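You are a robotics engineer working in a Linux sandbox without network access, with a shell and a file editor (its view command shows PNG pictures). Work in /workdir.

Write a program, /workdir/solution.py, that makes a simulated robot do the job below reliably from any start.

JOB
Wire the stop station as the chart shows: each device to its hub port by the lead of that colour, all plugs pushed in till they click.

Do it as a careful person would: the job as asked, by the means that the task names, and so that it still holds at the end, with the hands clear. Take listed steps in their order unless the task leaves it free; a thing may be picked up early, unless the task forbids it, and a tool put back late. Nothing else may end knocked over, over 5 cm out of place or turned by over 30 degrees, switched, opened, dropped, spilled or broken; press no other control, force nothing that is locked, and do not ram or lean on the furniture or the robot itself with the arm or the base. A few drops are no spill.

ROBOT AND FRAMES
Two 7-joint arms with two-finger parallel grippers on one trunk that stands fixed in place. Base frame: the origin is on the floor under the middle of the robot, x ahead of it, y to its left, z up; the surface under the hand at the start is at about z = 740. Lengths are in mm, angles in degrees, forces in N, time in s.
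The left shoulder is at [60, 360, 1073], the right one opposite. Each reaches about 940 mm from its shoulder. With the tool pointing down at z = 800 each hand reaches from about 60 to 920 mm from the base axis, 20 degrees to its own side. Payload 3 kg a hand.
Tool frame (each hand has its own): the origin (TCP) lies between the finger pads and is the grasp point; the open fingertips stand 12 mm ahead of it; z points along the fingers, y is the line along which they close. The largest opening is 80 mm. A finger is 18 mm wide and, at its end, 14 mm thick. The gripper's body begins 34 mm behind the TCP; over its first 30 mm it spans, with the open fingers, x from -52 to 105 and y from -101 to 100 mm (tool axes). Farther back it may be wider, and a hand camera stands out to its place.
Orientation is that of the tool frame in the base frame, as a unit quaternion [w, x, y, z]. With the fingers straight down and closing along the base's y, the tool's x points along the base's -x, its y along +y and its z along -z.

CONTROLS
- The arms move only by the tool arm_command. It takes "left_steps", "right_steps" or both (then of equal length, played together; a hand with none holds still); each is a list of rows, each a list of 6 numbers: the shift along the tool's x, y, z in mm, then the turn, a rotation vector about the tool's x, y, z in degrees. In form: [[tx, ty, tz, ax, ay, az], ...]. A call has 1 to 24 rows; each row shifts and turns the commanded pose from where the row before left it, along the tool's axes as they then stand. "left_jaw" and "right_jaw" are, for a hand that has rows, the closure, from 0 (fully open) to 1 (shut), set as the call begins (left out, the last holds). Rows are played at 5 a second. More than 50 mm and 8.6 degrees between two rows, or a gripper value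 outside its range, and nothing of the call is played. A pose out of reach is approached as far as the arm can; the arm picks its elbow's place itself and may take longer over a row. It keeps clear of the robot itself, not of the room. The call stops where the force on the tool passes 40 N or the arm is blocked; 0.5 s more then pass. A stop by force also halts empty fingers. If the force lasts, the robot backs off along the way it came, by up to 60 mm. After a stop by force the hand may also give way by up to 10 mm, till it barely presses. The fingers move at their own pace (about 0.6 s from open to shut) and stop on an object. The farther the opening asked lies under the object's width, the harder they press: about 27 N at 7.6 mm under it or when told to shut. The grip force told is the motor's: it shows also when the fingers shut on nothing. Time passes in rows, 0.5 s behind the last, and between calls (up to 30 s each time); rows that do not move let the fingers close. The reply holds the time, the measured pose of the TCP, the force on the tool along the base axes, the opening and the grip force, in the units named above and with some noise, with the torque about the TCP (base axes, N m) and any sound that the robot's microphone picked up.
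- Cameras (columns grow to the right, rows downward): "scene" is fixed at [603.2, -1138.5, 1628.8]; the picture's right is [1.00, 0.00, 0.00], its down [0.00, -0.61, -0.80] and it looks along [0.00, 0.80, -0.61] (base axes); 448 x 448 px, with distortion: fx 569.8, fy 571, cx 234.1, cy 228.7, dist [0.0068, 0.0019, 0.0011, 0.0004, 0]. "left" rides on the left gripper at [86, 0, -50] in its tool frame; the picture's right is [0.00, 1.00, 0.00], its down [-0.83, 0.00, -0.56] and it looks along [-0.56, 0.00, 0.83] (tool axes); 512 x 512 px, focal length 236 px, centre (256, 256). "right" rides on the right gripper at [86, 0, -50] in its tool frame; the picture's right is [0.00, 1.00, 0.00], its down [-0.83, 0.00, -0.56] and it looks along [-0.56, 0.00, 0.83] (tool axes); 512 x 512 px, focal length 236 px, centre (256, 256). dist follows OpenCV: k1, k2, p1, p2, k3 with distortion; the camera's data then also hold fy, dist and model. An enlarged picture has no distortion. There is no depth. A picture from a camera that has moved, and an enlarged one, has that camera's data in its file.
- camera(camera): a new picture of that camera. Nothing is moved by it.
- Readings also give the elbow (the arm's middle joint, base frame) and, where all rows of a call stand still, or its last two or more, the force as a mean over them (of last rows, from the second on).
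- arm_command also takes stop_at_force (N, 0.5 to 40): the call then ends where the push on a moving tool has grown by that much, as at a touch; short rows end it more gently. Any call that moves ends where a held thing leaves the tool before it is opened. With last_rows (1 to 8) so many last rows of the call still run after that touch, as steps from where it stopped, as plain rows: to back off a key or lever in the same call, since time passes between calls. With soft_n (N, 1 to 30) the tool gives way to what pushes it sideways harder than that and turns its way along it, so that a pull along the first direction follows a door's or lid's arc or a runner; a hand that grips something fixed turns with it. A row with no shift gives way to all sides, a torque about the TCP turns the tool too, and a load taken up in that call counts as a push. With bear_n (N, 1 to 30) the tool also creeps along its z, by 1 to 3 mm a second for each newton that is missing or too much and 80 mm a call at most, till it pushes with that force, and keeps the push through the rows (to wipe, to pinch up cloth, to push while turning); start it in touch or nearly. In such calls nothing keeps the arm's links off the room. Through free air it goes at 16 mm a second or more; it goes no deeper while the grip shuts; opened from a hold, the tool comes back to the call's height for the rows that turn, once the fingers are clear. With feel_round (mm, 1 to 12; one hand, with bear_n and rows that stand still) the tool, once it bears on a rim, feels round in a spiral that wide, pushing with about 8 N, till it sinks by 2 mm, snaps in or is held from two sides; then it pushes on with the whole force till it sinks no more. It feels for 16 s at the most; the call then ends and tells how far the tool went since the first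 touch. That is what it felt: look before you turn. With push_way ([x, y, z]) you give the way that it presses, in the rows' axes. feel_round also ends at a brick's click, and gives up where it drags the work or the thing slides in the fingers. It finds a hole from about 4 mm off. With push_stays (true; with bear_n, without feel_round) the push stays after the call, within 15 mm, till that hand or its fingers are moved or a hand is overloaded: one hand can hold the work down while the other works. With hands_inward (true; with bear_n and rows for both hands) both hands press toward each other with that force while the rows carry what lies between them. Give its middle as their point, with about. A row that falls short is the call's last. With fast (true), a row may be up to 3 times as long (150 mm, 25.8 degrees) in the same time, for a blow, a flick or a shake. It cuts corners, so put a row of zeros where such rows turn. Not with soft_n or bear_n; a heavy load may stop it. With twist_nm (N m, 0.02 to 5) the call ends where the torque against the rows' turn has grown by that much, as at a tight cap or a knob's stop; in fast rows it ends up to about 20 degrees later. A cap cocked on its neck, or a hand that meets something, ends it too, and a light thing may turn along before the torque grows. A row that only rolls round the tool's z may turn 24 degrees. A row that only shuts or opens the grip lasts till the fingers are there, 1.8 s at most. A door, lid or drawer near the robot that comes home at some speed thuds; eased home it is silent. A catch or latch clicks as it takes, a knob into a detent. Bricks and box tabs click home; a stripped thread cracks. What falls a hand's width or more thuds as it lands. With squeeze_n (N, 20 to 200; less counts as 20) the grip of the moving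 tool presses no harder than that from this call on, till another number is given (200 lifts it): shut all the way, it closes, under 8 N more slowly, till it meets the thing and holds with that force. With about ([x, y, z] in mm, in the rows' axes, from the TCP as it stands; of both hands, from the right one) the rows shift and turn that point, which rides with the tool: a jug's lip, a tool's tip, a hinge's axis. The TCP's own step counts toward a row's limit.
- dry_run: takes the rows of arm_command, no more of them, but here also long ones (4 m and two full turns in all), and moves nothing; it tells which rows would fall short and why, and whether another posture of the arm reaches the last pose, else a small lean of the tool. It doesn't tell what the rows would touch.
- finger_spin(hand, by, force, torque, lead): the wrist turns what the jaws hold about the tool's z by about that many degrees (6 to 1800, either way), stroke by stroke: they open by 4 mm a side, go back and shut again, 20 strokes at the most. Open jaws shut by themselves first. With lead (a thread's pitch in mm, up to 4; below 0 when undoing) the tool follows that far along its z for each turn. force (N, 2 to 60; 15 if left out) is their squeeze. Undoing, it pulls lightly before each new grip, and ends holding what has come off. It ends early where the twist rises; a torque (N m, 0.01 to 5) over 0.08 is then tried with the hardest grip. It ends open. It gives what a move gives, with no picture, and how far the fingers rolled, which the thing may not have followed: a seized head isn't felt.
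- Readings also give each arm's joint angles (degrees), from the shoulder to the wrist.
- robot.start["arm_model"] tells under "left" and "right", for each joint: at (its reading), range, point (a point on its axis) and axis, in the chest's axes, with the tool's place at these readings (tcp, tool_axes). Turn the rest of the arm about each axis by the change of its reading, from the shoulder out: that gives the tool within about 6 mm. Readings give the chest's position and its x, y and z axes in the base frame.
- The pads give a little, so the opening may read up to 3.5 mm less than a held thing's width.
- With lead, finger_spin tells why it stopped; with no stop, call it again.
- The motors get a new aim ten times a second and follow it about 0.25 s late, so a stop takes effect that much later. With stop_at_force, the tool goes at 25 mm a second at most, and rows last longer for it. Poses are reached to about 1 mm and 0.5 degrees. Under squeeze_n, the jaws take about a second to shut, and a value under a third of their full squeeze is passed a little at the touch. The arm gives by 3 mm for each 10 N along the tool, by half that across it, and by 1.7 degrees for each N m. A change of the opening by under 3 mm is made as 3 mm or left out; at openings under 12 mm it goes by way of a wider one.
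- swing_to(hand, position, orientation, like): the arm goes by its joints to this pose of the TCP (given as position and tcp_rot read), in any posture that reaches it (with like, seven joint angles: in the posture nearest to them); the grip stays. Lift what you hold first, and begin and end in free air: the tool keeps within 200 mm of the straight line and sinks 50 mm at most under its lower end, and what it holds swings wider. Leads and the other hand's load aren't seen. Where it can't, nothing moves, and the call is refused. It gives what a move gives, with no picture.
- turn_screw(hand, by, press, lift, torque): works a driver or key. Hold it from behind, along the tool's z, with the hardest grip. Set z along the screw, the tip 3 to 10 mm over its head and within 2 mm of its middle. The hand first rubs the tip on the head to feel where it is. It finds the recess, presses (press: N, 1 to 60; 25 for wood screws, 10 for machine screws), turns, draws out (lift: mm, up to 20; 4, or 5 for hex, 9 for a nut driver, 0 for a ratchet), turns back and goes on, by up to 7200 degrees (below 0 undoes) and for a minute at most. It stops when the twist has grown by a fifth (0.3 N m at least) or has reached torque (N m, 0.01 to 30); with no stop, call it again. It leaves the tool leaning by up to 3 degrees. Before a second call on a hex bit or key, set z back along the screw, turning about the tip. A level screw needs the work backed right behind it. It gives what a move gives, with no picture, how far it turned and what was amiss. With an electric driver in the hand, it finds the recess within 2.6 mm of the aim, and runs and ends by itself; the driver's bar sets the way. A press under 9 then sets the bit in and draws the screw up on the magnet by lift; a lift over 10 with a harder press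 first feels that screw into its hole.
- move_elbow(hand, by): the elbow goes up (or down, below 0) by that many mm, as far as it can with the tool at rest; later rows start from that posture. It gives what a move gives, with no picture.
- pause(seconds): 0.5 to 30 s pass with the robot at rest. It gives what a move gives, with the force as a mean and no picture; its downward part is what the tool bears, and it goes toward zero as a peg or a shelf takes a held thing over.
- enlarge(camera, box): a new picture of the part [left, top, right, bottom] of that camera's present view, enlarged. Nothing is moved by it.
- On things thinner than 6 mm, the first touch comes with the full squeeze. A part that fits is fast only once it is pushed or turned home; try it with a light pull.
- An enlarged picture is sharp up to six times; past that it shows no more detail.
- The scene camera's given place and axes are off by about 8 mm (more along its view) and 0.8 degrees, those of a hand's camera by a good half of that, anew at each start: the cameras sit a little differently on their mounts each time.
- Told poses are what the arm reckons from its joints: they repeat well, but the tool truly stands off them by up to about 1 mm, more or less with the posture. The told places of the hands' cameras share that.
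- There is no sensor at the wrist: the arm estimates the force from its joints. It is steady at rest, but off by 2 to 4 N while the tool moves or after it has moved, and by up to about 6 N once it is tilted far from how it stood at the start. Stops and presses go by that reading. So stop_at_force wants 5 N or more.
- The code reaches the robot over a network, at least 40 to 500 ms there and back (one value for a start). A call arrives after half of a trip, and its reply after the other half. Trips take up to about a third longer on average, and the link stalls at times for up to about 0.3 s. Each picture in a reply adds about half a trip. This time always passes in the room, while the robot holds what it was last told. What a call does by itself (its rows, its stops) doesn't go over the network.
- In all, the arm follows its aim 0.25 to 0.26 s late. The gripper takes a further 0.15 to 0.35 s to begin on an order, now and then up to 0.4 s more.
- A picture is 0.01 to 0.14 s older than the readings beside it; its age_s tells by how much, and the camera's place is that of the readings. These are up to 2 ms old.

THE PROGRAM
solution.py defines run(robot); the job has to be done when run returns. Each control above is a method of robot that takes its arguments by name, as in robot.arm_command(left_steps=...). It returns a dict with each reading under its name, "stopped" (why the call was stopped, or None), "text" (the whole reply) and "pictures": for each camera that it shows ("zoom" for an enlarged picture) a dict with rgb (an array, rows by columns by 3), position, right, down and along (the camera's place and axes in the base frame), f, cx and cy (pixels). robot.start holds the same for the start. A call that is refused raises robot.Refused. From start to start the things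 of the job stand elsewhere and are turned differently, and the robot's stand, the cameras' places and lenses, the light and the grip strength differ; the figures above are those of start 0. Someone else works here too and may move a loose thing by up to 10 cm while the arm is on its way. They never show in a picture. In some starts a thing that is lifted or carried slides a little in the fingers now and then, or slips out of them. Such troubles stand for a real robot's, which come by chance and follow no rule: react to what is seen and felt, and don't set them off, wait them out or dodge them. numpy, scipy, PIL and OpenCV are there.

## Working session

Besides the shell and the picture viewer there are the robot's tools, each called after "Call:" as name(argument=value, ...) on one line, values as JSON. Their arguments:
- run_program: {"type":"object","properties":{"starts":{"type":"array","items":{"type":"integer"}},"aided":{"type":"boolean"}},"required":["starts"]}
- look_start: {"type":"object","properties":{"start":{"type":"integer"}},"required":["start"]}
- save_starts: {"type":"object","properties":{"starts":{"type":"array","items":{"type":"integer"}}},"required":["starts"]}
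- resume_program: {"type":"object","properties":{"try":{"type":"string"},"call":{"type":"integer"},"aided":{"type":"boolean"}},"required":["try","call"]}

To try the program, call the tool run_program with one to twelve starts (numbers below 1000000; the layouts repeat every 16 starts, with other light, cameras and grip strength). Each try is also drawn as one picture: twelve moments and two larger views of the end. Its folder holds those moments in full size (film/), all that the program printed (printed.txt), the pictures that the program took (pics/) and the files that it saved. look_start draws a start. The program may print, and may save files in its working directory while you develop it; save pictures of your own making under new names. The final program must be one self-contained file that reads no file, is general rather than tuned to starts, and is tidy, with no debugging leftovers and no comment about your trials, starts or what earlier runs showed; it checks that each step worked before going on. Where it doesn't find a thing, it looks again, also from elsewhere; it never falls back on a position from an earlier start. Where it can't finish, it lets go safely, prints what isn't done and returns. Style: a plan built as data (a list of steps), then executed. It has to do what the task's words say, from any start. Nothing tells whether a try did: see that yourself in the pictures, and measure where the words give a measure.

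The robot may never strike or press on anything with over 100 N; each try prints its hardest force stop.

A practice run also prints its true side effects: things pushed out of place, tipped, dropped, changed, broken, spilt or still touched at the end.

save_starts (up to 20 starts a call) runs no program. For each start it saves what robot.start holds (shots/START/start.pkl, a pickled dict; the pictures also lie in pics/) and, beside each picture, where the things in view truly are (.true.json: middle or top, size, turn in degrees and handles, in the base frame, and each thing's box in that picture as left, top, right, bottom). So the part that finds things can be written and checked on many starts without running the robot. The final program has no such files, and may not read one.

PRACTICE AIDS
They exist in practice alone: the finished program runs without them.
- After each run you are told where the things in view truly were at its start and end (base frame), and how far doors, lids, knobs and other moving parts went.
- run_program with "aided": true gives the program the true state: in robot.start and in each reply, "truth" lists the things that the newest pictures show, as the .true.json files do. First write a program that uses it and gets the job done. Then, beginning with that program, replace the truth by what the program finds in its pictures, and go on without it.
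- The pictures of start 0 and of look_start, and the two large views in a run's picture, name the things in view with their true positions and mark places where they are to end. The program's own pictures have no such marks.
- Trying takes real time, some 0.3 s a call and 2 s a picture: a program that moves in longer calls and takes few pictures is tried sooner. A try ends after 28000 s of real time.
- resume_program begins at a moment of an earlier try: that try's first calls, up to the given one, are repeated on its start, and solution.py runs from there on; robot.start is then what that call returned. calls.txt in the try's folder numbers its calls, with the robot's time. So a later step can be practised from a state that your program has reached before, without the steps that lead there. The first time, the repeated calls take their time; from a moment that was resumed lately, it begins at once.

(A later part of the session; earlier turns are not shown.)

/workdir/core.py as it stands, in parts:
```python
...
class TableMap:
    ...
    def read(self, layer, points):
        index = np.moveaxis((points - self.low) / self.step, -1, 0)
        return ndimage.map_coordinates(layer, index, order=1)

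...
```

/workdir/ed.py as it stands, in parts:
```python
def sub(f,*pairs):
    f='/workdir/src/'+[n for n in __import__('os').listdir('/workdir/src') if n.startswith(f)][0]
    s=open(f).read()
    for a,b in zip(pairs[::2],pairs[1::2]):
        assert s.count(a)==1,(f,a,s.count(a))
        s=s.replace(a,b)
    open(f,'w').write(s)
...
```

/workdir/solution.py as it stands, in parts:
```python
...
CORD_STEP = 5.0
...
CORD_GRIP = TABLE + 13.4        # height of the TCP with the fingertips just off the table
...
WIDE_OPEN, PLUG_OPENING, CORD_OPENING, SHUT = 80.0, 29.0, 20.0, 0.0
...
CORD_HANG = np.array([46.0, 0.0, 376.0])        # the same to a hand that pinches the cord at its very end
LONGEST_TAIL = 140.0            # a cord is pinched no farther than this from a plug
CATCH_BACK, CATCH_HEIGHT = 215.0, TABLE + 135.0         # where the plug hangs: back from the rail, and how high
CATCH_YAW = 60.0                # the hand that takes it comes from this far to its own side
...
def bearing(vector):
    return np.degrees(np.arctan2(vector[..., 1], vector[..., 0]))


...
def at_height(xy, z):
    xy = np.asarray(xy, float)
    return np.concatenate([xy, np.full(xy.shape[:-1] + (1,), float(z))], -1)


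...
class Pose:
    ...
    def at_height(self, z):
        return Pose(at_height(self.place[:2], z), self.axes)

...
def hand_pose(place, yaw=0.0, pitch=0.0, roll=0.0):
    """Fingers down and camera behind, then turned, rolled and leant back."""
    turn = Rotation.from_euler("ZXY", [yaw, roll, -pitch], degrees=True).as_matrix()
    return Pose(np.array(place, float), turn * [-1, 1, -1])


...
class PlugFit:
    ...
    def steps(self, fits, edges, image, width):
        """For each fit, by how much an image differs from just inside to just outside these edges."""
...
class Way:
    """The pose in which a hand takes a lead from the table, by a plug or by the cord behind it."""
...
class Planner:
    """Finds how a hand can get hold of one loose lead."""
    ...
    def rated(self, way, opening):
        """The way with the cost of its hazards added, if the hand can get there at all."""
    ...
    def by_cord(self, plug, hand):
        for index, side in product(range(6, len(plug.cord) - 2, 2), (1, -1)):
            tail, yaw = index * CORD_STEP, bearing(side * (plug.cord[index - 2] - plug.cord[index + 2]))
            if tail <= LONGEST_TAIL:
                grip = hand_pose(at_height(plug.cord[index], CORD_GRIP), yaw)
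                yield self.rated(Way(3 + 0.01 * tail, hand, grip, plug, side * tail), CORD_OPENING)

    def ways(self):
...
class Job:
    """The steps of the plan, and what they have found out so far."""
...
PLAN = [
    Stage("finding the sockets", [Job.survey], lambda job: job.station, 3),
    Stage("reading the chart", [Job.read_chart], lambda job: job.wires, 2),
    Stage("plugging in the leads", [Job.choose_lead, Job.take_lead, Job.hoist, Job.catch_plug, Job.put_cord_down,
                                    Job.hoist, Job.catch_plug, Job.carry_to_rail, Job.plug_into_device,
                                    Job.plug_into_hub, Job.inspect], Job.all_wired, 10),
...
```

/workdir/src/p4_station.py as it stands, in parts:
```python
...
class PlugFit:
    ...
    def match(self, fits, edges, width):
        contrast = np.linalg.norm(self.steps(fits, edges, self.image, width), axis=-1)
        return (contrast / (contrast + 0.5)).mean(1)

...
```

View /workdir/v/s.png

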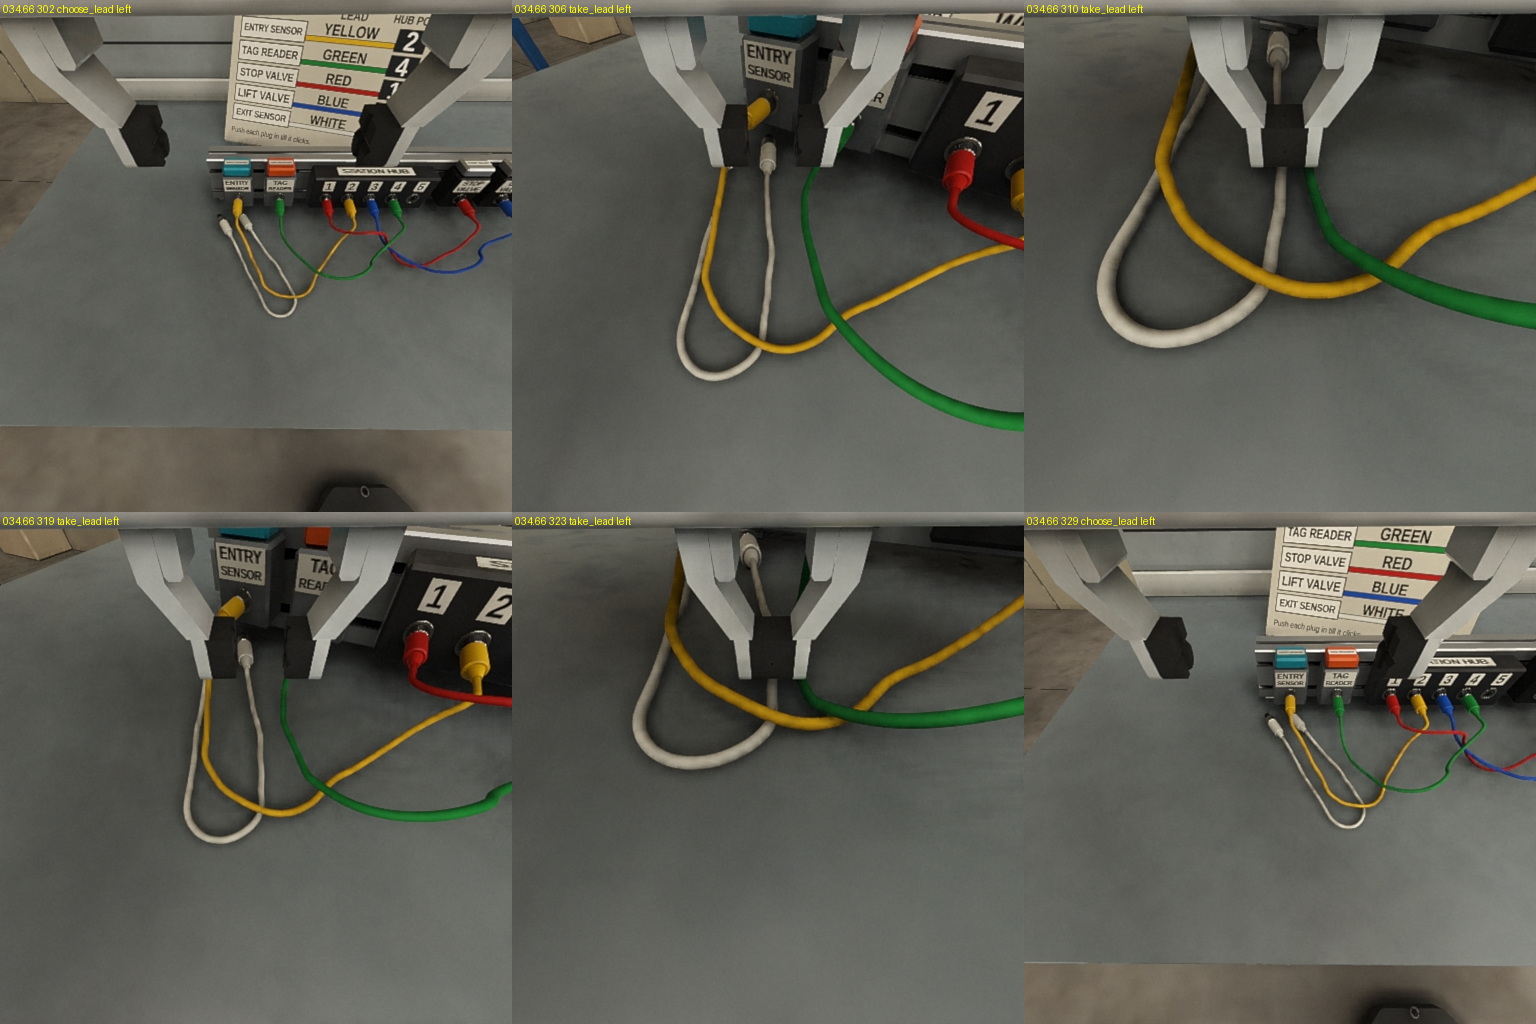

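```bash
cd /workdir && cat > t39.py <<'E'
import glob,re,sys
for d in sorted(glob.glob('runs/03[0-9]_start*')):
    try: L=open(d+'/trace.txt').read().split('\n')
    except: continue
    for i,l in enumerate(L):
        if l.startswith('  #  WAY') and ' cord ' in l:
            rows=[]
            for m in L[i+1:i+22]:
                if m.startswith('  # hoist') or 'TROUBLE' in m: break
                if re.match(r'\d+ t ',m): rows.append(m)
            if len(rows)>=4:
                f=lambda m: re.sub(r'^\d+ t [\d.]+ ','',m)[:70].strip()
                print(d[5:],rows[-1].split()[0],l.split()[2],f(rows[-2]),'|',f(rows[-1]))
E
python3 t39.py | cut -c1-170
```

```text
033_start48 230 yellow r [600.7, -249.8, 753.6] F [-1.0, -1.5, -0.1] w 20.0 | r [600.7, -249.8, 753.7] F [-1.0, -1.3, 0.0] w 3.2
033_start50 125 blue r [555.2, 86.9, 753.5] F [0.5, -0.3, -1.3] w 20.0 | r [555.2, 86.9, 753.5] F [0.5, -0.2, -1.3] w 3.2
033_start50 259 white l [549.1, 332.8, 753.7] F [-2.1, 1.6, 0.2] w 19.7 | l [549.1, 332.8, 753.8] F [-2.2, 1.5, -0.1] w 3.4
033_start51 193 yellow r [557.6, -168.3, 753.1] F [-0.9, -1.6, 0.5] w 20.1 | r [557.6, -168.3, 753.1] F [-0.9, -1.7, 0.5] w 3.1
033_start51 263 red r [583.3, -286.0, 753.5] F [-0.1, -0.4, -0.3] w 19.6 | r [583.2, -285.9, 753.8] F [-0.4, -0.4, -0.7] w 3.1
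033_start52 257 yellow r [553.7, -210.0, 753.9] F [-0.8, -0.6, -0.5] w 19.7 | r [553.6, -209.8, 753.8] F [-1.2, -0.4, -0.3] w 3.4
033_start53 234 red r [592.1, -295.6, 755.7] F [-0.4, -1.2, 7.8] w 19.6 | r [592.5, -295.0, 755.7] F [0.3, 3.1, 4.8] w 3.5
033_start54 80 white l [607.4, 154.2, 753.8] F [0.0, 2.0, 0.4] w 19.7 | l [607.5, 153.9, 754.5] F [0.3, 1.9, 0.2] w 3.5
033_start54 189 yellow r [542.1, -241.2, 753.9] F [-0.3, 1.0, -0.3] w 20.5 | r [542.1, -241.5, 752.8] F [-0.9, 0.2, -0.3] w 3.0
033_start54 256 red r [620.7, -359.1, 753.9] F [0.5, 0.5, 0.7] w 19.7 | r [620.7, -359.1, 754.0] F [0.6, 0.2, 0.5] w 3.5
033_start55 131 white l [633.0, 191.2, 752.5] F [0.3, 0.1, 1.9] w 20.5 | l [633.0, 191.2, 754.1] F [1.2, 0.6, 0.4] w 3.3
033_start55 248 yellow r [543.8, -126.7, 752.6] F [1.3, 2.3, 2.5] w 19.5 | r [543.9, -126.7, 752.5] F [1.4, 2.3, 2.5] w 3.3
033_start57 221 white l [586.2, 240.4, 754.2] F [-1.3, 0.2, -0.5] w 19.7 | l [586.2, 240.4, 754.2] F [-1.1, 0.2, -0.5] w 3.5
033_start59 81 red r [711.2, -298.0, 753.6] F [-1.1, 0.2, 1.2] w 20.1 | r [711.3, -298.0, 753.5] F [-1.1, 0.2, 1.2] w 3.0
033_start59 202 green l [730.1, 409.5, 753.3] F [0.7, 0.0, 0.5] w 19.8 | l [730.1, 409.4, 753.4] F [0.7, 0.0, 0.5] w 3.0
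033_start59 276 yellow l [561.8, -34.0, 753.1] F [-0.7, -0.9, 0.1] w 20.5 | l [561.9, -33.9, 753.1] F [-0.7, -0.9, 0.1] w 3.0
033_start60 85 blue r [693.3, 16.7, 754.4] F [0.2, 0.1, 1.3] w 20.5 | r [693.4, 16.6, 753.4] F [0.5, 0.6, 1.8] w 3.0
033_start60 264 white l [647.7, 259.6, 754.2] F [1.0, -0.4, 0.4] w 20.0 | l [648.3, 260.4, 753.7] F [1.0, -0.1, 1.4] w 3.2
033_start62 242 yellow r [563.0, -224.6, 753.0] F [-0.8, -0.6, -0.5] w 20.5 | r [563.1, -224.8, 753.1] F [-0.9, -0.5, -0.5] w 3.0
034_start56 35 blue r [477.3, 21.6, 753.9] F [1.5, -0.5, 2.0] w 19.6 | r [477.2, 21.6, 754.0] F [1.4, -0.5, 2.1] w 3.3
034_start56 104 red r [539.6, -262.3, 754.2] F [2.1, -0.7, 2.2] w 19.6 | r [539.7, -262.3, 754.2] F [2.0, -0.7, 2.1] w 3.6
034_start56 173 white r [436.4, 195.4, 753.3] F [1.0, -2.6, 2.3] w 20.2 | r [436.5, 195.3, 753.2] F [0.9, -2.5, 2.5] w 3.1
034_start56 248 yellow l [407.6, -171.3, 753.6] F [1.6, -0.6, 0.6] w 20.2 | l [407.6, -171.3, 753.7] F [1.5, -0.4, 0.9] w 3.3
034_start56 314 green l [421.0, 425.3, 753.0] F [-0.3, -1.5, 0.7] w 19.6 | l [421.0, 425.3, 753.0] F [0.1, -1.4, 0.7] w 3.4
034_start58 35 white l [410.8, 129.3, 753.8] F [1.2, -0.5, 0.7] w 20.2 | l [410.8, 129.3, 753.8] F [1.1, -0.5, 0.7] w 3.8
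034_start58 108 blue l [519.4, 22.8, 752.9] F [0.6, -1.2, 0.3] w 19.7 | l [519.3, 22.7, 753.0] F [-0.1, -1.2, 0.4] w 3.4
034_start58 175 red r [578.6, -485.1, 753.4] F [-0.4, -0.9, 0.8] w 20.4 | r [578.7, -485.1, 753.4] F [-0.3, -0.9, 0.8] w 3.6
034_start58 247 green l [512.9, 256.3, 753.2] F [0.0, 0.0, 0.1] w 19.7 | l [512.9, 256.3, 753.3] F [0.1, 0.0, 0.1] w 3.4
034_start58 321 yellow l [408.1, -48.4, 754.5] F [0.8, -1.8, 1.3] w 19.5 | l [408.1, -48.4, 754.6] F [0.7, -1.6, 1.3] w 3.6
034_start61 35 red l [527.2, -194.3, 753.1] F [0.7, 1.0, 2.2] w 19.9 | l [527.2, -194.3, 753.2] F [0.7, 1.1, 2.3] w 3.5
034_start61 104 blue l [591.4, 220.1, 753.9] F [1.4, -1.5, 0.9] w 20.7 | l [591.4, 220.1, 754.0] F [1.5, -1.5, 1.5] w 3.5
034_start61 117 white l [537.5, 194.3, 753.9] F [0.0, -1.1, 2.3] w 20.3 | l [537.6, 194.3, 754.0] F [0.3, -0.7, 0.8] w 3.5
034_start61 188 green l [546.7, 430.6, 753.4] F [1.1, -2.8, 1.2] w 20.3 | l [546.7, 430.7, 753.4] F [1.4, -2.6, 1.3] w 3.5
034_start61 291 yellow r [410.0, -146.0, 754.3] F [0.9, -1.2, -1.5] w 20.3 | r [410.0, -146.0, 754.3] F [0.7, -1.4, -1.4] w 3.9
034_start61 359 blue r [472.0, -15.8, 753.1] F [-0.7, -0.8, -1.8] w 19.9 | r [471.9, -15.8, 753.1] F [-0.3, -0.9, -1.9] w 3.5
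034_start63 35 blue l [447.2, 0.9, 753.2] F [-0.5, -1.7, 0.7] w 19.7 | l [447.0, 0.8, 753.5] F [-0.3, -1.0, 1.0] w 3.4
034_start63 104 white l [463.4, 106.0, 753.1] F [-0.1, -1.2, 0.6] w 20.2 | l [463.5, 106.0, 753.1] F [-0.2, -1.4, 0.6] w 3.2
034_start63 216 green l [581.1, 376.2, 753.7] F [1.2, -1.0, 0.0] w 20.4 | l [581.0, 376.3, 753.8] F [1.2, -1.0, 0.2] w 3.6
034_start63 292 yellow r [410.6, -58.9, 753.3] F [0.3, 0.3, 0.2] w 19.9 | r [410.9, -59.2, 753.8] F [0.2, 0.3, -0.4] w 3.6
034_start63 359 red r [572.3, -465.0, 753.0] F [-0.4, 0.5, -0.4] w 20.4 | r [572.2, -465.0, 753.1] F [-0.4, 0.5, -0.4] w 3.4
034_start66 35 yellow l [474.3, 54.8, 755.5] F [-2.3, 1.4, 6.4] w 20.3 | l [474.4, 53.0, 755.7] F [-1.9, -1.4, 3.9] w 3.1
034_start66 106 blue l [483.6, 39.7, 753.4] F [-2.5, -0.5, -0.2] w 19.9 | l [483.7, 39.7, 753.6] F [-1.4, 1.0, -0.8] w 3.5
034_start66 175 red l [576.8, -86.9, 752.7] F [-0.8, -0.1, -0.4] w 19.5 | l [576.8, -86.9, 752.8] F [-0.8, -0.1, -0.3] w 3.5
034_start66 242 green l [424.6, 509.5, 753.6] F [-1.1, 2.0, -1.9] w 19.5 | l [424.6, 509.4, 753.7] F [-1.1, 1.9, -1.9] w 3.5
034_start66 309 white l [619.1, 302.9, 756.4] F [0.2, 0.3, 6.0] w 19.5 | l [620.3, 302.0, 756.5] F [1.8, -1.8, 6.5] w 0.0
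034_start66 322 white l [592.9, 288.5, 756.5] F [-3.2, 0.8, 5.5] w 19.5 | l [593.4, 287.6, 756.7] F [-0.2, -2.2, 6.7] w 0.0
034_start68 35 blue l [535.7, -24.1, 753.5] F [0.5, -0.5, 1.2] w 20.3 | l [535.7, -24.1, 753.7] F [0.4, -0.4, 1.4] w 3.2
034_start68 104 white r [461.4, 260.3, 753.7] F [1.0, 1.4, 2.4] w 19.7 | r [460.9, 260.1, 754.0] F [1.2, -1.1, -0.1] w 3.2
034_start68 171 red l [427.8, -246.2, 752.9] F [0.3, -0.4, 0.8] w 20.3 | l [428.2, -246.2, 753.2] F [0.5, -0.8, 1.0] w 3.2
034_start68 239 yellow r [446.5, -157.2, 753.8] F [1.3, 2.2, 0.7] w 19.7 | r [446.6, -157.3, 753.9] F [1.2, 0.0, -0.7] w 3.5
034_start68 312 green l [536.0, 266.3, 754.1] F [1.2, 0.2, 0.5] w 20.3 | l [535.9, 266.1, 754.0] F [0.6, -0.1, 0.2] w 3.5
034_start71 35 blue l [540.8, 179.3, 753.9] F [-0.2, -1.3, 1.0] w 20.2 | l [540.9, 179.3, 753.9] F [-0.2, -1.3, 1.0] w 3.6
034_start71 111 white r [548.8, 213.5, 754.0] F [0.5, -0.8, -0.1] w 19.7 | r [548.8, 213.4, 754.0] F [0.5, -0.9, -0.1] w 3.1
034_start71 178 green l [438.2, 223.1, 753.5] F [0.6, -0.9, 0.8] w 20.2 | l [438.1, 223.2, 753.5] F [0.8, -1.0, 0.9] w 3.4
034_start71 247 yellow r [443.7, -108.8, 753.2] F [-0.3, 0.0, 0.0] w 19.9 | r [443.9, -109.0, 753.4] F [-0.4, 0.1, 0.1] w 3.1
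034_start71 314 red r [505.2, -306.0, 753.1] F [0.0, 0.3, -0.2] w 19.9 | r [505.3, -306.0, 753.2] F [0.1, -0.2, -0.2] w 2.9
034_start73 35 yellow r [561.5, -108.3, 754.1] F [-0.8, -0.6, 0.4] w 20.5 | r [561.6, -108.4, 754.3] F [-0.6, -0.7, 0.7] w 3.5
034_start73 103 blue l [485.4, 115.1, 754.2] F [-2.8, -1.4, 0.4] w 19.7 | l [485.4, 115.2, 754.2] F [-2.7, -1.4, 0.4] w 3.5
034_start73 170 red r [596.8, -415.5, 753.0] F [-0.4, 1.2, 3.1] w 19.9 | r [596.9, -415.5, 753.0] F [0.4, -2.0, 2.0] w 3.0
034_start73 238 green l [460.7, 282.9, 754.3] F [-0.2, -1.6, 1.5] w 20.5 | l [460.8, 282.8, 753.8] F [-0.8, -0.8, 2.4] w 3.3
034_start73 309 white r [470.8, 225.3, 753.9] F [-0.4, 0.8, 2.5] w 20.5 | r [471.3, 224.5, 753.7] F [-1.3, 0.9, 1.3] w 3.1
034_start76 35 yellow l [516.1, -57.5, 753.8] F [-0.5, 1.5, 1.1] w 20.6 | l [516.0, -57.3, 753.8] F [-0.7, 1.8, 1.1] w 3.4
034_start76 106 blue l [596.4, -37.6, 753.8] F [-0.4, 1.8, 1.6] w 20.6 | l [596.7, -37.5, 753.8] F [0.2, 2.3, 1.8] w 3.4
034_start76 178 red r [604.3, -377.8, 753.5] F [-0.1, -0.1, 1.0] w 19.9 | r [604.3, -377.8, 753.6] F [0.0, 0.0, 1.0] w 3.2
034_start76 246 green l [525.9, 334.1, 753.8] F [-1.3, 1.0, 2.9] w 19.7 | l [526.1, 334.0, 754.0] F [-1.0, 0.8, 3.4] w 3.6
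034_start76 318 white l [567.3, 211.7, 753.2] F [0.6, 0.3, 1.5] w 20.2 | l [567.4, 211.6, 753.2] F [0.6, 0.3, 1.5] w 3.2
034_start78 35 blue l [503.7, -5.0, 753.2] F [-1.6, 2.5, 2.1] w 19.8 | l [503.8, -5.0, 753.3] F [-1.3, 2.5, 2.1] w 3.4
034_start78 102 white l [518.6, 89.4, 753.2] F [-1.6, -0.8, 1.3] w 19.9 | l [518.6, 89.5, 753.2] F [-1.6, -0.7, 1.1] w 3.1
034_start78 172 yellow r [457.9, -239.1, 753.3] F [0.7, -0.2, 2.4] w 19.6 | r [457.8, -239.2, 753.4] F [0.3, -0.6, 1.5] w 3.4
034_start78 243 red r [619.7, -541.0, 752.9] F [-0.7, -1.7, 2.2] w 19.6 | r [619.3, -541.1, 753.0] F [-0.7, -1.8, 2.3] w 3.4
034_start78 312 green r [461.1, 141.3, 752.5] F [-0.6, -0.7, 3.0] w 20.4 | r [461.4, 140.9, 752.5] F [0.6, -0.1, 2.2] w 3.3
```

```bash
cd /workdir && cat ed.py exp.sh && cp -r src old/src_034 && python3 - <<'E'
from ed import *
sub('p0','''LONGEST_TAIL = 140.0            # a cord is pinched no farther than this from a plug
''','''TAILS = (-140.0, 200.0)         # how far from a plug its cord may be pinched, the plug behind the hand or ahead
''')
sub('p4','''            tail, yaw = index * CORD_STEP, bearing(side * (plug.cord[index - 2] - plug.cord[index + 2]))
            if tail <= LONGEST_TAIL:
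                grip = hand_pose(at_height(plug.cord[index], CORD_GRIP), yaw)
                yield self.rated(Way(3 + 0.01 * tail, hand, grip, plug, side * tail), CORD_OPENING)
''','''            tail, yaw = side * index * CORD_STEP, bearing(side * (plug.cord[index - 2] - plug.cord[index + 2]))
            if TAILS[0] <= tail <= TAILS[1]:
                grip = hand_pose(at_height(plug.cord[index], CORD_GRIP), yaw)
                yield self.rated(Way(3 + 0.01 * abs(tail), hand, grip, plug, tail), CORD_OPENING)
''')
E
cat > e35.py <<'E'
_by_cord, _choose, _n = Planner.by_cord, Job.choose_lead, [0]
def by_cord(self, plug, hand):
    for way in _by_cord(self, plug, hand):
        if way and _n[0] <= 5:
            way.cost += -14 - 0.01 * abs(way.tail) + 0.1 * abs(way.tail - (200 if _n[0] % 2 else 170))
        yield way
def choose_lead(self):
    _n[0] += not self.holding
    _choose(self)
Planner.by_cord = by_cord
PLAN[2].steps[0] = choose_lead
E
./exp.sh e35.py; tail -15 solution.py
```

```text
def sub(f,*pairs):
    f='/workdir/src/'+[n for n in __import__('os').listdir('/workdir/src') if n.startswith(f)][0]
    s=open(f).read()
    for a,b in zip(pairs[::2],pairs[1::2]):
        assert s.count(a)==1,(f,a,s.count(a))
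        s=s.replace(a,b)
    open(f,'w').write(s)
def cut(f,start,end,new):
    f='/workdir/src/'+[n for n in __import__('os').listdir('/workdir/src') if n.startswith(f)][0]
    s=open(f).read(); assert s.count(start)==1,(f,start,s.count(start))
    i=s.index(start); j=s.index(end,i+1) if end else len(s)
    open(f,'w').write(s[:i]+new+s[j:])
#!/bin/bash
cd /workdir; ./build.sh; cat core.py $1 src/dev.py > solution.py; python3 -m py_compile solution.py
        return call


_run = run


def run(robot):
    spy = _Spy(robot)
    try:
        _run(spy)
    except Exception:
        _say(_tb.format_exc())
        raise
    finally:
        _pk.dump(_LOG, open("log.pkl", "wb"))
```

Call:
run_program(starts=[66,56,61,71], aided=true)

```text
start 66: the program ran to its end; ended at 1331 s after 507 calls; force stops 0; side effects: none; picture: runs/035_start66/film.png
truly, at the start (base frame, mm): yellow lead middle [516.0, 15.0, 747.0]; yellow plug middle [640.0, 13.0, 748.0], turned -103.0 degrees; yellow plug middle [620.0, -42.0, 750.0], turned -104.0 degrees; green lead middle [472.0, 472.0, 743.0]; green plug middle [593.0, 475.0, 747.0], turned -101.0 degrees; green plug middle [583.0, 424.0, 747.0], turned -101.0 degrees; red lead middle [609.0, -75.0, 743.0]; red plug middle [723.0, -115.0, 747.0], turned -125.0 degrees; red plug middle [693.0, -158.0, 747.0], turned -125.0 degrees; blue lead middle [542.0, 40.0, 743.0]; blue plug middle [625.0, 127.0, 747.0], turned -59.0 degrees; blue plug middle [655.0, 84.0, 747.0], turned -55.0 degrees; white lead middle [610.0, 318.0, 743.0]; white plug middle [696.0, 403.0, 747.0], turned -58.0 degrees; white plug middle [724.0, 358.0, 747.0], turned -58.0 degrees
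truly, at the end (base frame, mm): yellow lead middle [684.0, 288.0, 766.0]; yellow plug middle [727.0, 175.0, 785.0], turned 89.0 degrees; yellow plug middle [727.0, 375.0, 785.0], turned -90.0 degrees; green lead middle [626.0, 195.0, 764.0]; green plug middle [727.0, 300.0, 785.0], turned 89.0 degrees; green plug middle [727.0, 95.0, 785.0], turned -90.0 degrees; red lead middle [636.0, 89.0, 763.0]; red plug middle [726.0, -30.0, 785.0], turned -91.0 degrees; red plug middle [726.0, 215.0, 785.0], turned 91.0 degrees; blue lead middle [668.0, 12.0, 777.0]; blue plug middle [727.0, -105.0, 785.0], turned 90.0 degrees; blue plug middle [727.0, 135.0, 785.0], turned -90.0 degrees; white lead middle [652.0, -76.0, 800.0]; white plug middle [726.0, 55.0, 785.0], turned 88.0 degrees; white plug middle [727.0, -180.0, 785.0], turned -90.0 degrees; wiring chart middle [1039.0, 198.0, 873.0], turned -108.0 degrees
Trouble: a yellow plug sits badly in the fingers.
Trouble: a blue plug sits badly in the fingers.
Trouble: a white plug sits badly in the fingers.
Trouble: a white plug sits badly in the fingers.
All leads are plugged in as the chart shows.

start 56: the program ran to its end; ended at 938 s after 422 calls; force stops 0; side effects: none; picture: runs/035_start56/film.png
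truly, at the start (base frame, mm): yellow lead middle [467.0, -164.0, 743.0]; yellow plug middle [550.0, -77.0, 747.0], turned -56.0 degrees; yellow plug middle [579.0, -120.0, 747.0], turned -56.0 degrees; green lead middle [449.0, 373.0, 743.0]; green plug middle [559.0, 323.0, 747.0], turned -127.0 degrees; green plug middle [528.0, 282.0, 747.0], turned -127.0 degrees; red lead middle [594.0, -237.0, 743.0]; red plug middle [711.0, -209.0, 747.0], turned -89.0 degrees; red plug middle [712.0, -261.0, 747.0], turned -89.0 degrees; blue lead middle [534.0, 31.0, 743.0]; blue plug middle [614.0, 121.0, 747.0], turned -55.0 degrees; blue plug middle [644.0, 78.0, 747.0], turned -54.0 degrees; white lead middle [495.0, 182.0, 743.0]; white plug middle [604.0, 234.0, 747.0], turned -77.0 degrees; white plug middle [616.0, 183.0, 747.0], turned -77.0 degrees
truly, at the end (base frame, mm): yellow lead middle [650.0, 162.0, 765.0]; yellow plug middle [727.0, 75.0, 785.0], turned 90.0 degrees; yellow plug middle [727.0, 275.0, 785.0], turned -90.0 degrees; green lead middle [624.0, 96.0, 764.0]; green plug middle [727.0, 200.0, 785.0], turned 90.0 degrees; green plug middle [727.0, -5.0, 785.0], turned -90.0 degrees; red lead middle [637.0, -6.0, 759.0]; red plug middle [727.0, -130.0, 785.0], turned -89.0 degrees; red plug middle [727.0, 115.0, 785.0], turned 90.0 degrees; blue lead middle [675.0, -86.0, 770.0]; blue plug middle [726.0, -205.0, 785.0], turned 91.0 degrees; blue plug middle [726.0, 35.0, 785.0], turned -92.0 degrees; white lead middle [630.0, -163.0, 766.0]; white plug middle [726.0, -280.0, 785.0], turned -87.0 degrees; white plug middle [727.0, -45.0, 785.0], turned 90.0 degrees
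Trouble: a blue plug sits badly in the fingers.
All leads are plugged in as the chart shows.

start 61: the program ran to its end; ended at 2056 s after 903 calls; force stops 0; side effects: none; picture: runs/035_start61/film.png
truly, at the start (base frame, mm): yellow lead middle [415.0, -114.0, 742.0]; yellow plug middle [517.0, -49.0, 747.0], turned -70.0 degrees; yellow plug middle [535.0, -97.0, 747.0], turned -70.0 degrees; green lead middle [601.0, 399.0, 743.0]; green plug middle [722.0, 408.0, 747.0], turned -98.0 degrees; green plug middle [714.0, 357.0, 747.0], turned -98.0 degrees; red lead middle [585.0, -177.0, 743.0]; red plug middle [705.0, -163.0, 747.0], turned -96.0 degrees; red plug middle [699.0, -214.0, 747.0], turned -96.0 degrees; blue lead middle [607.0, 187.0, 744.0]; blue plug middle [726.0, 177.0, 747.0], turned -108.0 degrees; blue plug middle [713.0, 123.0, 747.0], turned -111.0 degrees; white lead middle [596.0, 223.0, 745.0]; white plug middle [687.0, 308.0, 747.0], turned -57.0 degrees; white plug middle [706.0, 262.0, 748.0], turned -56.0 degrees
truly, at the end (base frame, mm): yellow lead middle [673.0, 161.0, 764.0]; yellow plug middle [727.0, 275.0, 785.0], turned -90.0 degrees; yellow plug middle [726.0, 74.0, 785.0], turned 91.0 degrees; green lead middle [621.0, 102.0, 783.0]; green plug middle [727.0, -5.0, 785.0], turned -91.0 degrees; green plug middle [727.0, 200.0, 785.0], turned 91.0 degrees; red lead middle [673.0, 11.0, 781.0]; red plug middle [727.0, -130.0, 785.0], turned -89.0 degrees; red plug middle [726.0, 115.0, 785.0], turned -91.0 degrees; blue lead middle [635.0, -84.0, 760.0]; blue plug middle [726.0, 35.0, 785.0], turned 92.0 degrees; blue plug middle [727.0, -205.0, 785.0], turned -90.0 degrees; white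 lead middle [629.0, -167.0, 777.0]; white plug middle [727.0, -45.0, 785.0], turned 90.0 degrees; white plug middle [727.0, -280.0, 785.0], turned -90.0 degrees; wiring chart middle [1038.0, -32.0, 873.0], turned -104.0 degrees
Trouble: stopped in row 5 (right hand): the arm was blocked (hand on something outside); the commanded pose is now the measured one.
Trouble: the red plug does not click in.
Trouble: the red lead has slipped out.
Trouble: a red plug sits badly in the fingers.
Trouble: stopped in row 1 (right hand): the held thing left the tool; the commanded pose is now the measured one.
Trouble: the red lead has slipped out.
Trouble: the red lead was missed.
Trouble: the red lead was missed.
Trouble: the red lead was missed.
Trouble: stopped in row 8 (left hand): the held thing left the tool; the commanded pose is now the measured one.
Trouble: stopped in row 5 (left hand): the held thing left the tool; the commanded pose is now the measured one.
Trouble: the red lead does not lie as it did.
Trouble: the red lead does not lie as it did.
Trouble: the red lead does not lie as it did.
Trouble: the hanging red plug is not seen at rest.
Trouble: the green lead does not lie as it did.
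Trouble: a red plug sits badly in the fingers.
Trouble: a red plug sits badly in the fingers.
Trouble: stopped in row 8 (right hand): the held thing left the tool; the commanded pose is now the measured one.
All leads are plugged in as the chart shows.

start 71: the program ran to its end; ended at 1600 s after 630 calls; force stops 0; side effects: none; picture: runs/035_start71/film.png
truly, at the start (base frame, mm): yellow lead middle [490.0, -97.0, 743.0]; yellow plug middle [610.0, -86.0, 747.0], turned -97.0 degrees; yellow plug middle [603.0, -137.0, 747.0], turned -97.0 degrees; green lead middle [502.0, 263.0, 743.0]; green plug middle [601.0, 333.0, 747.0], turned -67.0 degrees; green plug middle [619.0, 286.0, 748.0], turned -65.0 degrees; red lead middle [550.0, -347.0, 743.0]; red plug middle [671.0, -349.0, 747.0], turned -103.0 degrees; red plug middle [659.0, -399.0, 747.0], turned -103.0 degrees; blue lead middle [578.0, 131.0, 743.0]; blue plug middle [695.0, 103.0, 747.0], turned -116.0 degrees; blue plug middle [672.0, 56.0, 747.0], turned -116.0 degrees; white lead middle [603.0, 220.0, 744.0]; white plug middle [722.0, 208.0, 747.0], turned -109.0 degrees; white plug middle [707.0, 158.0, 747.0], turned -109.0 degrees
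truly, at the end (base frame, mm): yellow lead middle [643.0, 164.0, 775.0]; yellow plug middle [727.0, 275.0, 786.0], turned -89.0 degrees; yellow plug middle [726.0, 75.0, 785.0], turned 90.0 degrees; green lead middle [624.0, 92.0, 778.0]; green plug middle [727.0, -5.0, 785.0], turned 89.0 degrees; green plug middle [727.0, 200.0, 785.0], turned -90.0 degrees; red lead middle [664.0, -19.0, 769.0]; red plug middle [726.0, -130.0, 785.0], turned -90.0 degrees; red plug middle [727.0, 115.0, 785.0], turned 91.0 degrees; blue lead middle [657.0, -103.0, 764.0]; blue plug middle [727.0, 35.0, 785.0], turned -90.0 degrees; blue plug middle [727.0, -205.0, 785.0], turned 90.0 degrees; white lead middle [632.0, -158.0, 767.0]; white plug middle [727.0, -280.0, 785.0], turned 90.0 degrees; white plug middle [726.0, -46.0, 785.0], turned -91.0 degrees
Trouble: a blue plug sits badly in the fingers.
Trouble: the blue lead was missed.
Trouble: a blue plug sits badly in the fingers.
Trouble: the left hand did not arrive.
Trouble: the blue lead was missed.
Trouble: a blue plug sits badly in the fingers.
All leads are plugged in as the chart shows.
```

```bash
cd /workdir && python3 sm.py 035; grep -h -B1 -A0 'HANG' runs/035_start66/trace.txt | grep HANG | cut -c1-150 | head -70
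```

```text
start56 (8) OK 
    30:blue-Cl(200) 
    !78 plug_into_device a blue plug sits badly in the fingers 
    * * 131:red-Cr(170) * * 210:white-Cr(200) * * 277:yellow-Cl(170) * * 357:green-Cl(150) * *
start61 (13) OK 
    30:red-Cr(200) 
    !65 catch_plug stopped in row 5 (right hand): the arm was blocked (hand on something outside); the commanded pose is now t
    * 
    !112 plug_into_hub the red plug does not click in 
    [left 113] [pop 119] 
    !141 carry_to_rail the red lead has slipped out 
    * 
    !184 plug_into_hub a red plug sits badly in the fingers 
    [pop 193] [left 194] 
    !196 start_afresh stopped in row 1 (right hand): the held thing left the tool; the commanded pose is now the measured one 
    [left 196] 
    !200 hoist the red lead has slipped out 
    205:red-Cl(190) 
    !252 catch_plug the red lead was missed 
    
    !272 catch_plug the red lead was missed 
    
    !294 catch_plug the red lead was missed 
    308:green-Cl(200) [left 318] 
    !320 catch_plug stopped in row 8 (left hand): the held thing left the tool; the commanded pose is now the measured one 
    [left 320] 323:blue-Cl(110) * * 389:white-Cl(200) [left 409] 
    !411 catch_plug stopped in row 5 (left hand): the held thing left the tool; the commanded pose is now the measured one 
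    [left 411] 417:white-Tl(2.0) * * 465:red-Tr(0.9) 
    !469 take_lead the red lead does not lie as it did 
    475:red-Tr(0.4) 
    !479 take_lead the red lead does not lie as it did 
    485:red-Tr(1.1) 
    !489 take_lead the red lead does not lie as it did 
    495:red-Cr(110) 
    !562 catch_plug the hanging red plug is not seen at rest 
    576:yellow-Cr(60) * * 646:green-Tr(3.3) 
    !651 take_lead the green lead does not lie as it did 
    658:red-Cr(-60) * 
    !721 plug_into_hub a red plug sits badly in the fingers 
    [pop 730] * 
    !777 plug_into_hub a red plug sits badly in the fingers 
    [pop 786] * * 841:green-Tr(2.2) [left 848] 
    !850 hoist stopped in row 8 (right hand): the held thing left the tool; the commanded pose is now the measured one 
    [left 850] 858:green-Tr(1.5) * *
start66 (2) OK 
    30:yellow-Cl(200) 
    !80 plug_into_device a yellow plug sits badly in the fingers 
    * [short 122] [short 127] * [short 132] 143:red-Cr(170) * * 217:blue-Cl(200) 
    !265 plug_into_device a blue plug sits badly in the fingers 
    * * 314:green-Cl(160) * * 381:white-Cl(200) 
    !435 plug_into_device a white plug sits badly in the fingers 
    
    !463 plug_into_device a white plug sits badly in the fingers 
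    * *
start71 (7) OK 
    30:blue-Cr(200) * 
    !114 plug_into_hub a blue plug sits badly in the fingers 
    [pop 123] 
    !144 catch_plug the blue lead was missed 
    * 
    !190 plug_into_hub a blue plug sits badly in the fingers 
    [pop 199] * 
    !238 plug_into_hub the left hand did not arrive 
    [pop 247] 261:red-Cr(170) * * 330:blue-Cl(200) 
    !338 take_lead the blue lead was missed 
    345:blue-Cr(170) 
    !395 plug_into_device a blue plug sits badly in the fingers 
    * * 441:white-Cl(150) * * 507:green-Tl(0.0) * * 562:yellow-Cr(50) * *
  #  HANG right yellow [-3.4  0.  -9. ] 4 err [ 0.7 -1.2  2.7] 0
  #  HANG right yellow [-3.4  0.  -9. ] 4 err [ 0.8 -1.   3.3] 0
  #  HANG right yellow [-0.7  1.1 -3. ] 4 err [ 0.9 -0.7  2.6] 0
  #  HANG right yellow [-0.7  1.1 -3. ] 4 err [ 0.9 -0.7  2.6] 0
  #  HANG right yellow [-0.7  1.1 -3. ] 4 err [ 1.  -0.8  2.9] 0
  #  HANG left yellow [ 51.6  26.  -23. ] 4 err [-0.3  6.7 19.6] 33
  #  HANG left yellow [ 51.6  26.  -23. ] 4 err [-0.4  6.7 19.6] 33
  #  HANG left yellow [  0.4  -6.7 -19.6] 4 err [ 0.3 -0.  -4.5] 38
  #  HANG left yellow [  0.4  -6.7 -19.6] 4 err [ 0.4  0.3 -3.9] 37
  #  HANG left yellow [  0.4  -6.7 -19.6] 4 err [ 0.5  1.3 -2.7] 35
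  #  HANG left yellow [ 15.6  55.  -23. ] 18 err [-3.5 -4.1 13.5] 0
  #  HANG left yellow [ 15.6  56.  -23. ] 18 err [-2.7 -3.4 14.5] 0
  #  HANG left yellow [  3.1   4.2 -14. ] 18 err [0.1 1.7 0.8] -3
  #  HANG left yellow [  3.1   4.2 -14. ] 18 err [0.9 2.6 3.3] -16
  #  HANG left yellow [  3.1   4.2 -14. ] 18 err [-0.3  1.1 -4.8] 9
  #  HANG left yellow [  3.1   4.2 -14. ] 18 err [-0.2  1.4  0.2] -2
  #  HANG left yellow [  3.1   4.2 -14. ] 18 err [-0.   1.6  0.9] -2
  #  HANG left yellow [  3.1   4.2 -14. ] 18 err [-0.5  1.  -0.3] -1
  #  HANG left red [ 13.6 -12.   -2. ] 3 err [ 0.6  2.6 -0.2] 1
  #  HANG left red [14.6 -8.  -2. ] 3 err [ 0.5  3.3 -0.5] 0
  #  HANG left red [15.6  1.  -3. ] 3 err [ 0.7 -0.3  0.8] -1
  #  HANG left red [15.6 -6.  -2. ] 2 err [ 0.3  1.9 -0.3] 1
  #  HANG left red [15.6  2.  -3. ] 3 err [0.6 2.  1.2] -1
  #  HANG left red [15.6  0.  -3. ] 2 err [0.5 1.6 0.5] 0
  #  HANG left red [-0.5 -3.8 -0.8] 2 err [0.1 1.1 0.3] 0
  #  HANG left red [-0.5 -3.8 -0.8] 2 err [0.2 1.3 0.7] 1
  #  HANG left red [-0.5 -3.8 -0.8] 2 err [0.3 1.5 0.6] 1
  #  HANG right red [ 39.6 -19.   -7. ] 8 err [ 0.4 -0.3  1.7] -1
  #  HANG right red [ 39.6 -19.   -7. ] 8 err [ 0.4 -0.3  1.8] -1
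  #  HANG right red [-0.4  0.3 -1.7] 8 err [ 0.5 -0.4  2.1] -1
  #  HANG right red [-0.4  0.3 -1.7] 8 err [ 0.6 -0.5  2.4] -1
  #  HANG right red [-0.4  0.3 -1.7] 8 err [ 0.5 -0.4  2.2] -1
  #  HANG right blue [-7.4  0.  -4. ] 4 err [ 1.3 -0.6  2.4] 1
  #  HANG right blue [-7.4  0.  -4. ] 4 err [ 1.1 -0.4  2.2] 0
  #  HANG right blue [-1.2  0.5 -2.3] 4 err [ 1.2 -0.7  2.8] 0
  #  HANG right blue [-1.2  0.5 -2.3] 4 err [ 1.2 -0.5  2.6] 0
  #  HANG right blue [-1.2  0.5 -2.3] 4 err [ 1.2 -0.7  2.8] 0
  #  HANG left blue [ 57.6  27.  -34. ] 2 err [-0.8  5.  25.1] 25
  #  HANG left blue [ 57.6  27.  -34. ] 2 err [-0.8  4.8 24.8] 25
  #  HANG left blue [  0.8  -4.9 -24.9] 2 err [-0.1  1.  -0.1] 0
  #  HANG left blue [  0.8  -4.9 -24.9] 2 err [-0.2  0.5 -0.6] 0
  #  HANG left blue [  0.8  -4.9 -24.9] 2 err [-0.   2.   0.8] 1
  #  HANG right blue [-16.4   3.   13. ] 36 err [ 1.6 -0.1  2.5] -1
  #  HANG right blue [-16.4   0.   13. ] 36 err [ 1.6 -0.1  1.9] 0
  #  HANG right blue [-16.4   0.   13. ] 36 err [ 1.6 -0.2  1.9] 0
  #  HANG right blue [-1.6  0.2 -1.9] 36 err [1.3 0.  1.4] 0
  #  HANG right blue [-1.6  0.2 -1.9] 36 err [ 1.6 -0.3  1.6] 0
  #  HANG right blue [-1.6  0.2 -1.9] 36 err [1.3 0.1 1.3] 0
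  #  HANG right green [ 35.6   0.  -15. ] 3 err [ 0.4 -0.   0.8] 0
  #  HANG right green [ 35.6  -1.  -15. ] 3 err [0.4 0.1 1.5] 1
  #  HANG right green [-0.4  0.4 -1.2] 3 err [ 0.3 -0.   0.9] 0
  #  HANG right green [-0.4 -0.6 -1.2] 3 err [0.2 0.5 1. ] 0
  #  HANG right green [-0.4 -0.6 -1.2] 3 err [0.2 0.4 1.1] 0
  #  HANG left green [32.6 19.  -8. ] 1 err [0.1 1.2 0.8] 1
  #  HANG left green [32.6 19.  -8. ] 1 err [0.2 1.3 1. ] 0
  #  HANG left green [-0.1 -1.3 -0.9] 1 err [0.2 1.2 0.4] 1
  #  HANG left green [-0.1 -1.3 -0.9] 1 err [0.2 1.3 0.6] 1
  #  HANG left green [-0.1 -1.3 -0.9] 1 err [0.1 1.1 0.5] 1
  #  HANG right white [ -6.4   0.  -10. ] 4 err [0.7 0.8 1.1] 1
  #  HANG right white [ -6.4   0.  -10. ] 4 err [0.5 0.2 0.8] 1
  #  HANG right white [-0.6 -0.5 -1. ] 4 err [ 0.7 -0.1  0.9] 0
  #  HANG right white [-0.6 -0.5 -1. ] 4 err [0.6 0.2 0.2] 0
  #  HANG right white [-0.6 -0.5 -1. ] 4 err [0.7 0.1 0.8] 1
  #  HANG left white [ 47.6  30.  -26. ] 3 err [-1.  -1.3 11.7] 18
  #  HANG left white [ 47.6  30.  -26. ] 3 err [-1.1  1.4 17.8] 18
  #  HANG left white [ 47.6  30.  -26. ] 3 err [-0.9 -0.5 13.5] 18
  #  HANG left white [ 47.6  30.  -26. ] 3 err [-1.   0.4 16.1] 18
  #  HANG left white [  1.    0.  -14.8] 3 err [0.6 1.  0.4] -1
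  #  HANG left white [  1.    0.  -14.8] 3 err [0.7 1.2 0.6] 0
  #  HANG left white [  1.    0.  -14.8] 3 err [0.6 1.1 0.3] -1
```

```bash
cd /workdir && sed -n '/^30 /,/^82 /p' runs/035_start66/trace.txt | grep -v 'enlarge\|FIT' | cut -c1-190; grep -n 'enlarge' runs/035_start66/trace.txt | head -20 | tr '\n' ' '
```

```text
30 camera right
  #  yellow -0.3 cord left -9.7 tail 200 at [448.  51.] -142 plug(619,-40,-17 deg,0.95)
  #  green 1.9 cord left -5.9 tail 150 at [415. 509.] 10 plug(591,475,-12 deg,0.95)
  #  red 8.4 cord right -8.5 tail 200 at [539. -48.] 87 plug(723,-115,-34 deg,0.89)
  #  blue 13.0 cord right -5.9 tail 150 at [477.  25.] 67 plug(624,127,30 deg,0.94)
  #  white 4.0 cord left -9.8 tail 200 at [537. 292.] -90 plug(724,359,33 deg,0.92)
  #  WAY yellow cord left -9.7 tail 200 at [448.  51.] -142 plug(619,-40,-17 deg,0.95) 
      yellow ['plug(639,14,-13 deg,0.98)44', 'plug(619,-40,-17 deg,0.95)44'] buried 1
      green ['plug(581,424,-11 deg,0.96)44', 'plug(591,475,-12 deg,0.95)44'] buried 0
      red ['plug(692,-157,-35 deg,0.97)44', 'plug(723,-115,-34 deg,0.89)44'] buried 20
      blue ['plug(652,83,35 deg,0.96)44', 'plug(624,127,30 deg,0.94)42'] buried 17
      white ['plug(696,403,32 deg,0.96)44', 'plug(724,359,33 deg,0.92)44'] buried 0
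  # take_lead
31 t 55.0 l [450.6, 52.9, 880.5] F [-1.9, 0.1, -0.4] w 20.3   
31 t 55.0 r [483.8, -419.5, 999.2] F [0.3, -0.5, 0.4] w 80.0   
32 t 56.2 l [449.7, 52.4, 837.2] F [-0.5, 0.3, 0.4] w 20.3   
32 t 56.2 r [483.3, -419.6, 999.3] F [0.6, -1.4, 0.5] w 80.0   
33 camera left
34 t 58.6 l [448.4, 51.0, 770.4] F [-1.4, 0.2, -1.3] w 20.3   
35 t 61.1 l [449.6, 50.7, 753.8] F [0.5, 0.2, 0.4] w 20.3   
36 t 62.5 l [449.1, 50.2, 754.1] F [-0.3, -0.1, 0.7] w 3.1   
  # hoist
37 t 66.3 l [448.5, 49.8, 1000.6] F [-0.1, 0.3, -1.1] w 3.1   
38 t 72.1 l [573.1, 0.8, 1050.1] F [-1.0, -0.2, -1.0] w 3.1   
39 t 73.2 l [576.2, -0.2, 1051.7] F [-1.4, 1.1, -0.4] w 3.1   
  # catch_plug
40 t 77.2 r [594.2, -110.6, 884.1] F [-1.8, -2.5, 1.3] w 80.0   
42 t 87.1 r [564.1, -59.0, 884.4] F [-2.3, -1.5, -0.3] w 80.0   
  #  HANG right yellow [-3.4  0.  -9. ] 4 err [ 0.7 -1.2  2.7] 0
  #  HANG right yellow [-3.4  0.  -9. ] 4 err [ 0.8 -1.   3.3] 0
46 t 94.2 r [553.3, -46.5, 877.2] F [0.5, 0.7, 2.8] w 80.0   
  #  HANG right yellow [-0.7  1.1 -3. ] 4 err [ 0.9 -0.7  2.6] 0
  #  HANG right yellow [-0.7  1.1 -3. ] 4 err [ 0.9 -0.7  2.6] 0
  #  HANG right yellow [-0.7  1.1 -3. ] 4 err [ 1.  -0.8  2.9] 0
52 t 105.5 r [530.7, -7.3, 877.9] F [0.0, -0.5, 0.7] w 80.0   
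53 t 107.4 r [531.2, -7.3, 877.5] F [-0.4, -0.1, 0.8] w 13.7  held [11.7  0.2 -7.2] tilt 4  
  # put_cord_down
54 t 111.4 l [530.7, 155.1, 845.0] F [-1.4, -4.1, 3.7] w 3.1   
55 t 114.5 l [530.4, 154.9, 844.9] F [-0.4, -1.2, -0.3] w 80.0   
56 t 119.7 l [486.3, 421.9, 1000.3] F [-0.8, -1.6, -0.9] w 80.0   
  # hoist
57 t 124.7 r [546.0, -32.7, 1198.9] F [0.7, -0.1, -0.3] w 13.7  held [12.1 -0.1 -4.4] tilt 20  
58 t 129.1 r [596.9, 0.1, 1249.2] F [-0.5, -3.0, -0.3] w 13.7  held [12.1 -1.  -5.2] tilt 111  
  # catch_plug
59 t 133.2 l [593.7, 110.6, 883.4] F [-2.0, 0.3, 1.0] w 80.0   
61 t 143.0 l [563.1, 58.8, 883.9] F [-3.4, 2.1, 0.1] w 80.0   
  #  HANG left yellow [ 51.6  26.  -23. ] 4 err [-0.3  6.7 19.6] 33
  #  HANG left yellow [ 51.6  26.  -23. ] 4 err [-0.4  6.7 19.6] 33
65 t 151.1 l [606.2, 83.5, 875.4] F [-2.4, 0.9, 0.1] w 80.0   
  #  HANG left yellow [  0.4  -6.7 -19.6] 4 err [ 0.3 -0.  -4.5] 38
  #  HANG left yellow [  0.4  -6.7 -19.6] 4 err [ 0.4  0.3 -3.9] 37
  #  HANG left yellow [  0.4  -6.7 -19.6] 4 err [ 0.5  1.3 -2.7] 35
71 t 163.0 l [585.4, 36.6, 852.1] F [-3.8, 1.3, 0.7] w 80.0   
72 t 164.6 l [585.4, 36.9, 851.3] F [-3.4, 1.3, 2.2] w 13.7  held [  5.6   0.3 -10.8] tilt 11  
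  # carry_to_rail
73 t 167.9 r [605.5, -140.0, 1070.6] F [-3.2, -1.7, 3.3] w 13.7  held [11.5 -1.  -5.6] tilt 111  
74 t 176.3 l [620.6, 185.5, 881.4] F [0.1, -0.2, -0.9] w 13.7  held [  5.4   0.5 -10.4] tilt 125  
74 t 176.3 r [619.0, -89.6, 1024.7] F [-1.0, -2.0, 3.4] w 13.7  held [12.  -0.6 -5.7] tilt 111  
75 t 188.5 l [683.3, 375.3, 838.5] F [-0.3, -0.2, -1.0] w 13.7  held [  5.7   0.7 -10.5] tilt 125  
75 t 188.5 r [673.0, 115.1, 838.4] F [0.0, -3.7, 3.0] w 13.7  held [12.  -0.1 -5.5] tilt 111  
  #  HOLD [12.2 -0.1 -5.4 20.1  0.2] 70.7164
  # plug_into_device
77 t 191.3 l [684.7, 374.7, 801.6] F [-0.2, -0.1, -2.2] w 13.7  held [  5.3   0.3 -10.6] tilt 125  
  #  HOLD [ 9.1  0.2 -0.3 -4.7  2. ] 64.865746
79 camera left
80 camera right
  # TROUBLE plug_into_device a yellow plug sits badly in the fingers 
  # keep_one_hold
81 t 195.4 l [660.1, 375.6, 801.5] F [0.9, 0.1, -0.5] w 13.7  held [  5.9   0.4 -10.5] tilt 125  
82 t 196.8 l [660.2, 375.6, 801.5] F [0.9, -0.1, -0.4] w 26.5   
39:26 enlarge left 43:27 enlarge right 80:43 enlarge right 83:45 enlarge right 87:47 enlarge right 90:49 enlarge right 93:51 enlarge right 108:62 enlarge left 111:64 enlarge left 115:66 enlarge left 118:68 enlarge left 121:70 enlarge left 132:76 enlarge right 136:78 enlarge left 157:90 enlarge left 160:92 enlarge left 164:94 enlarge left 167:96 enlarge left 170:98 enlarge left 173:100 enlarge left 
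```

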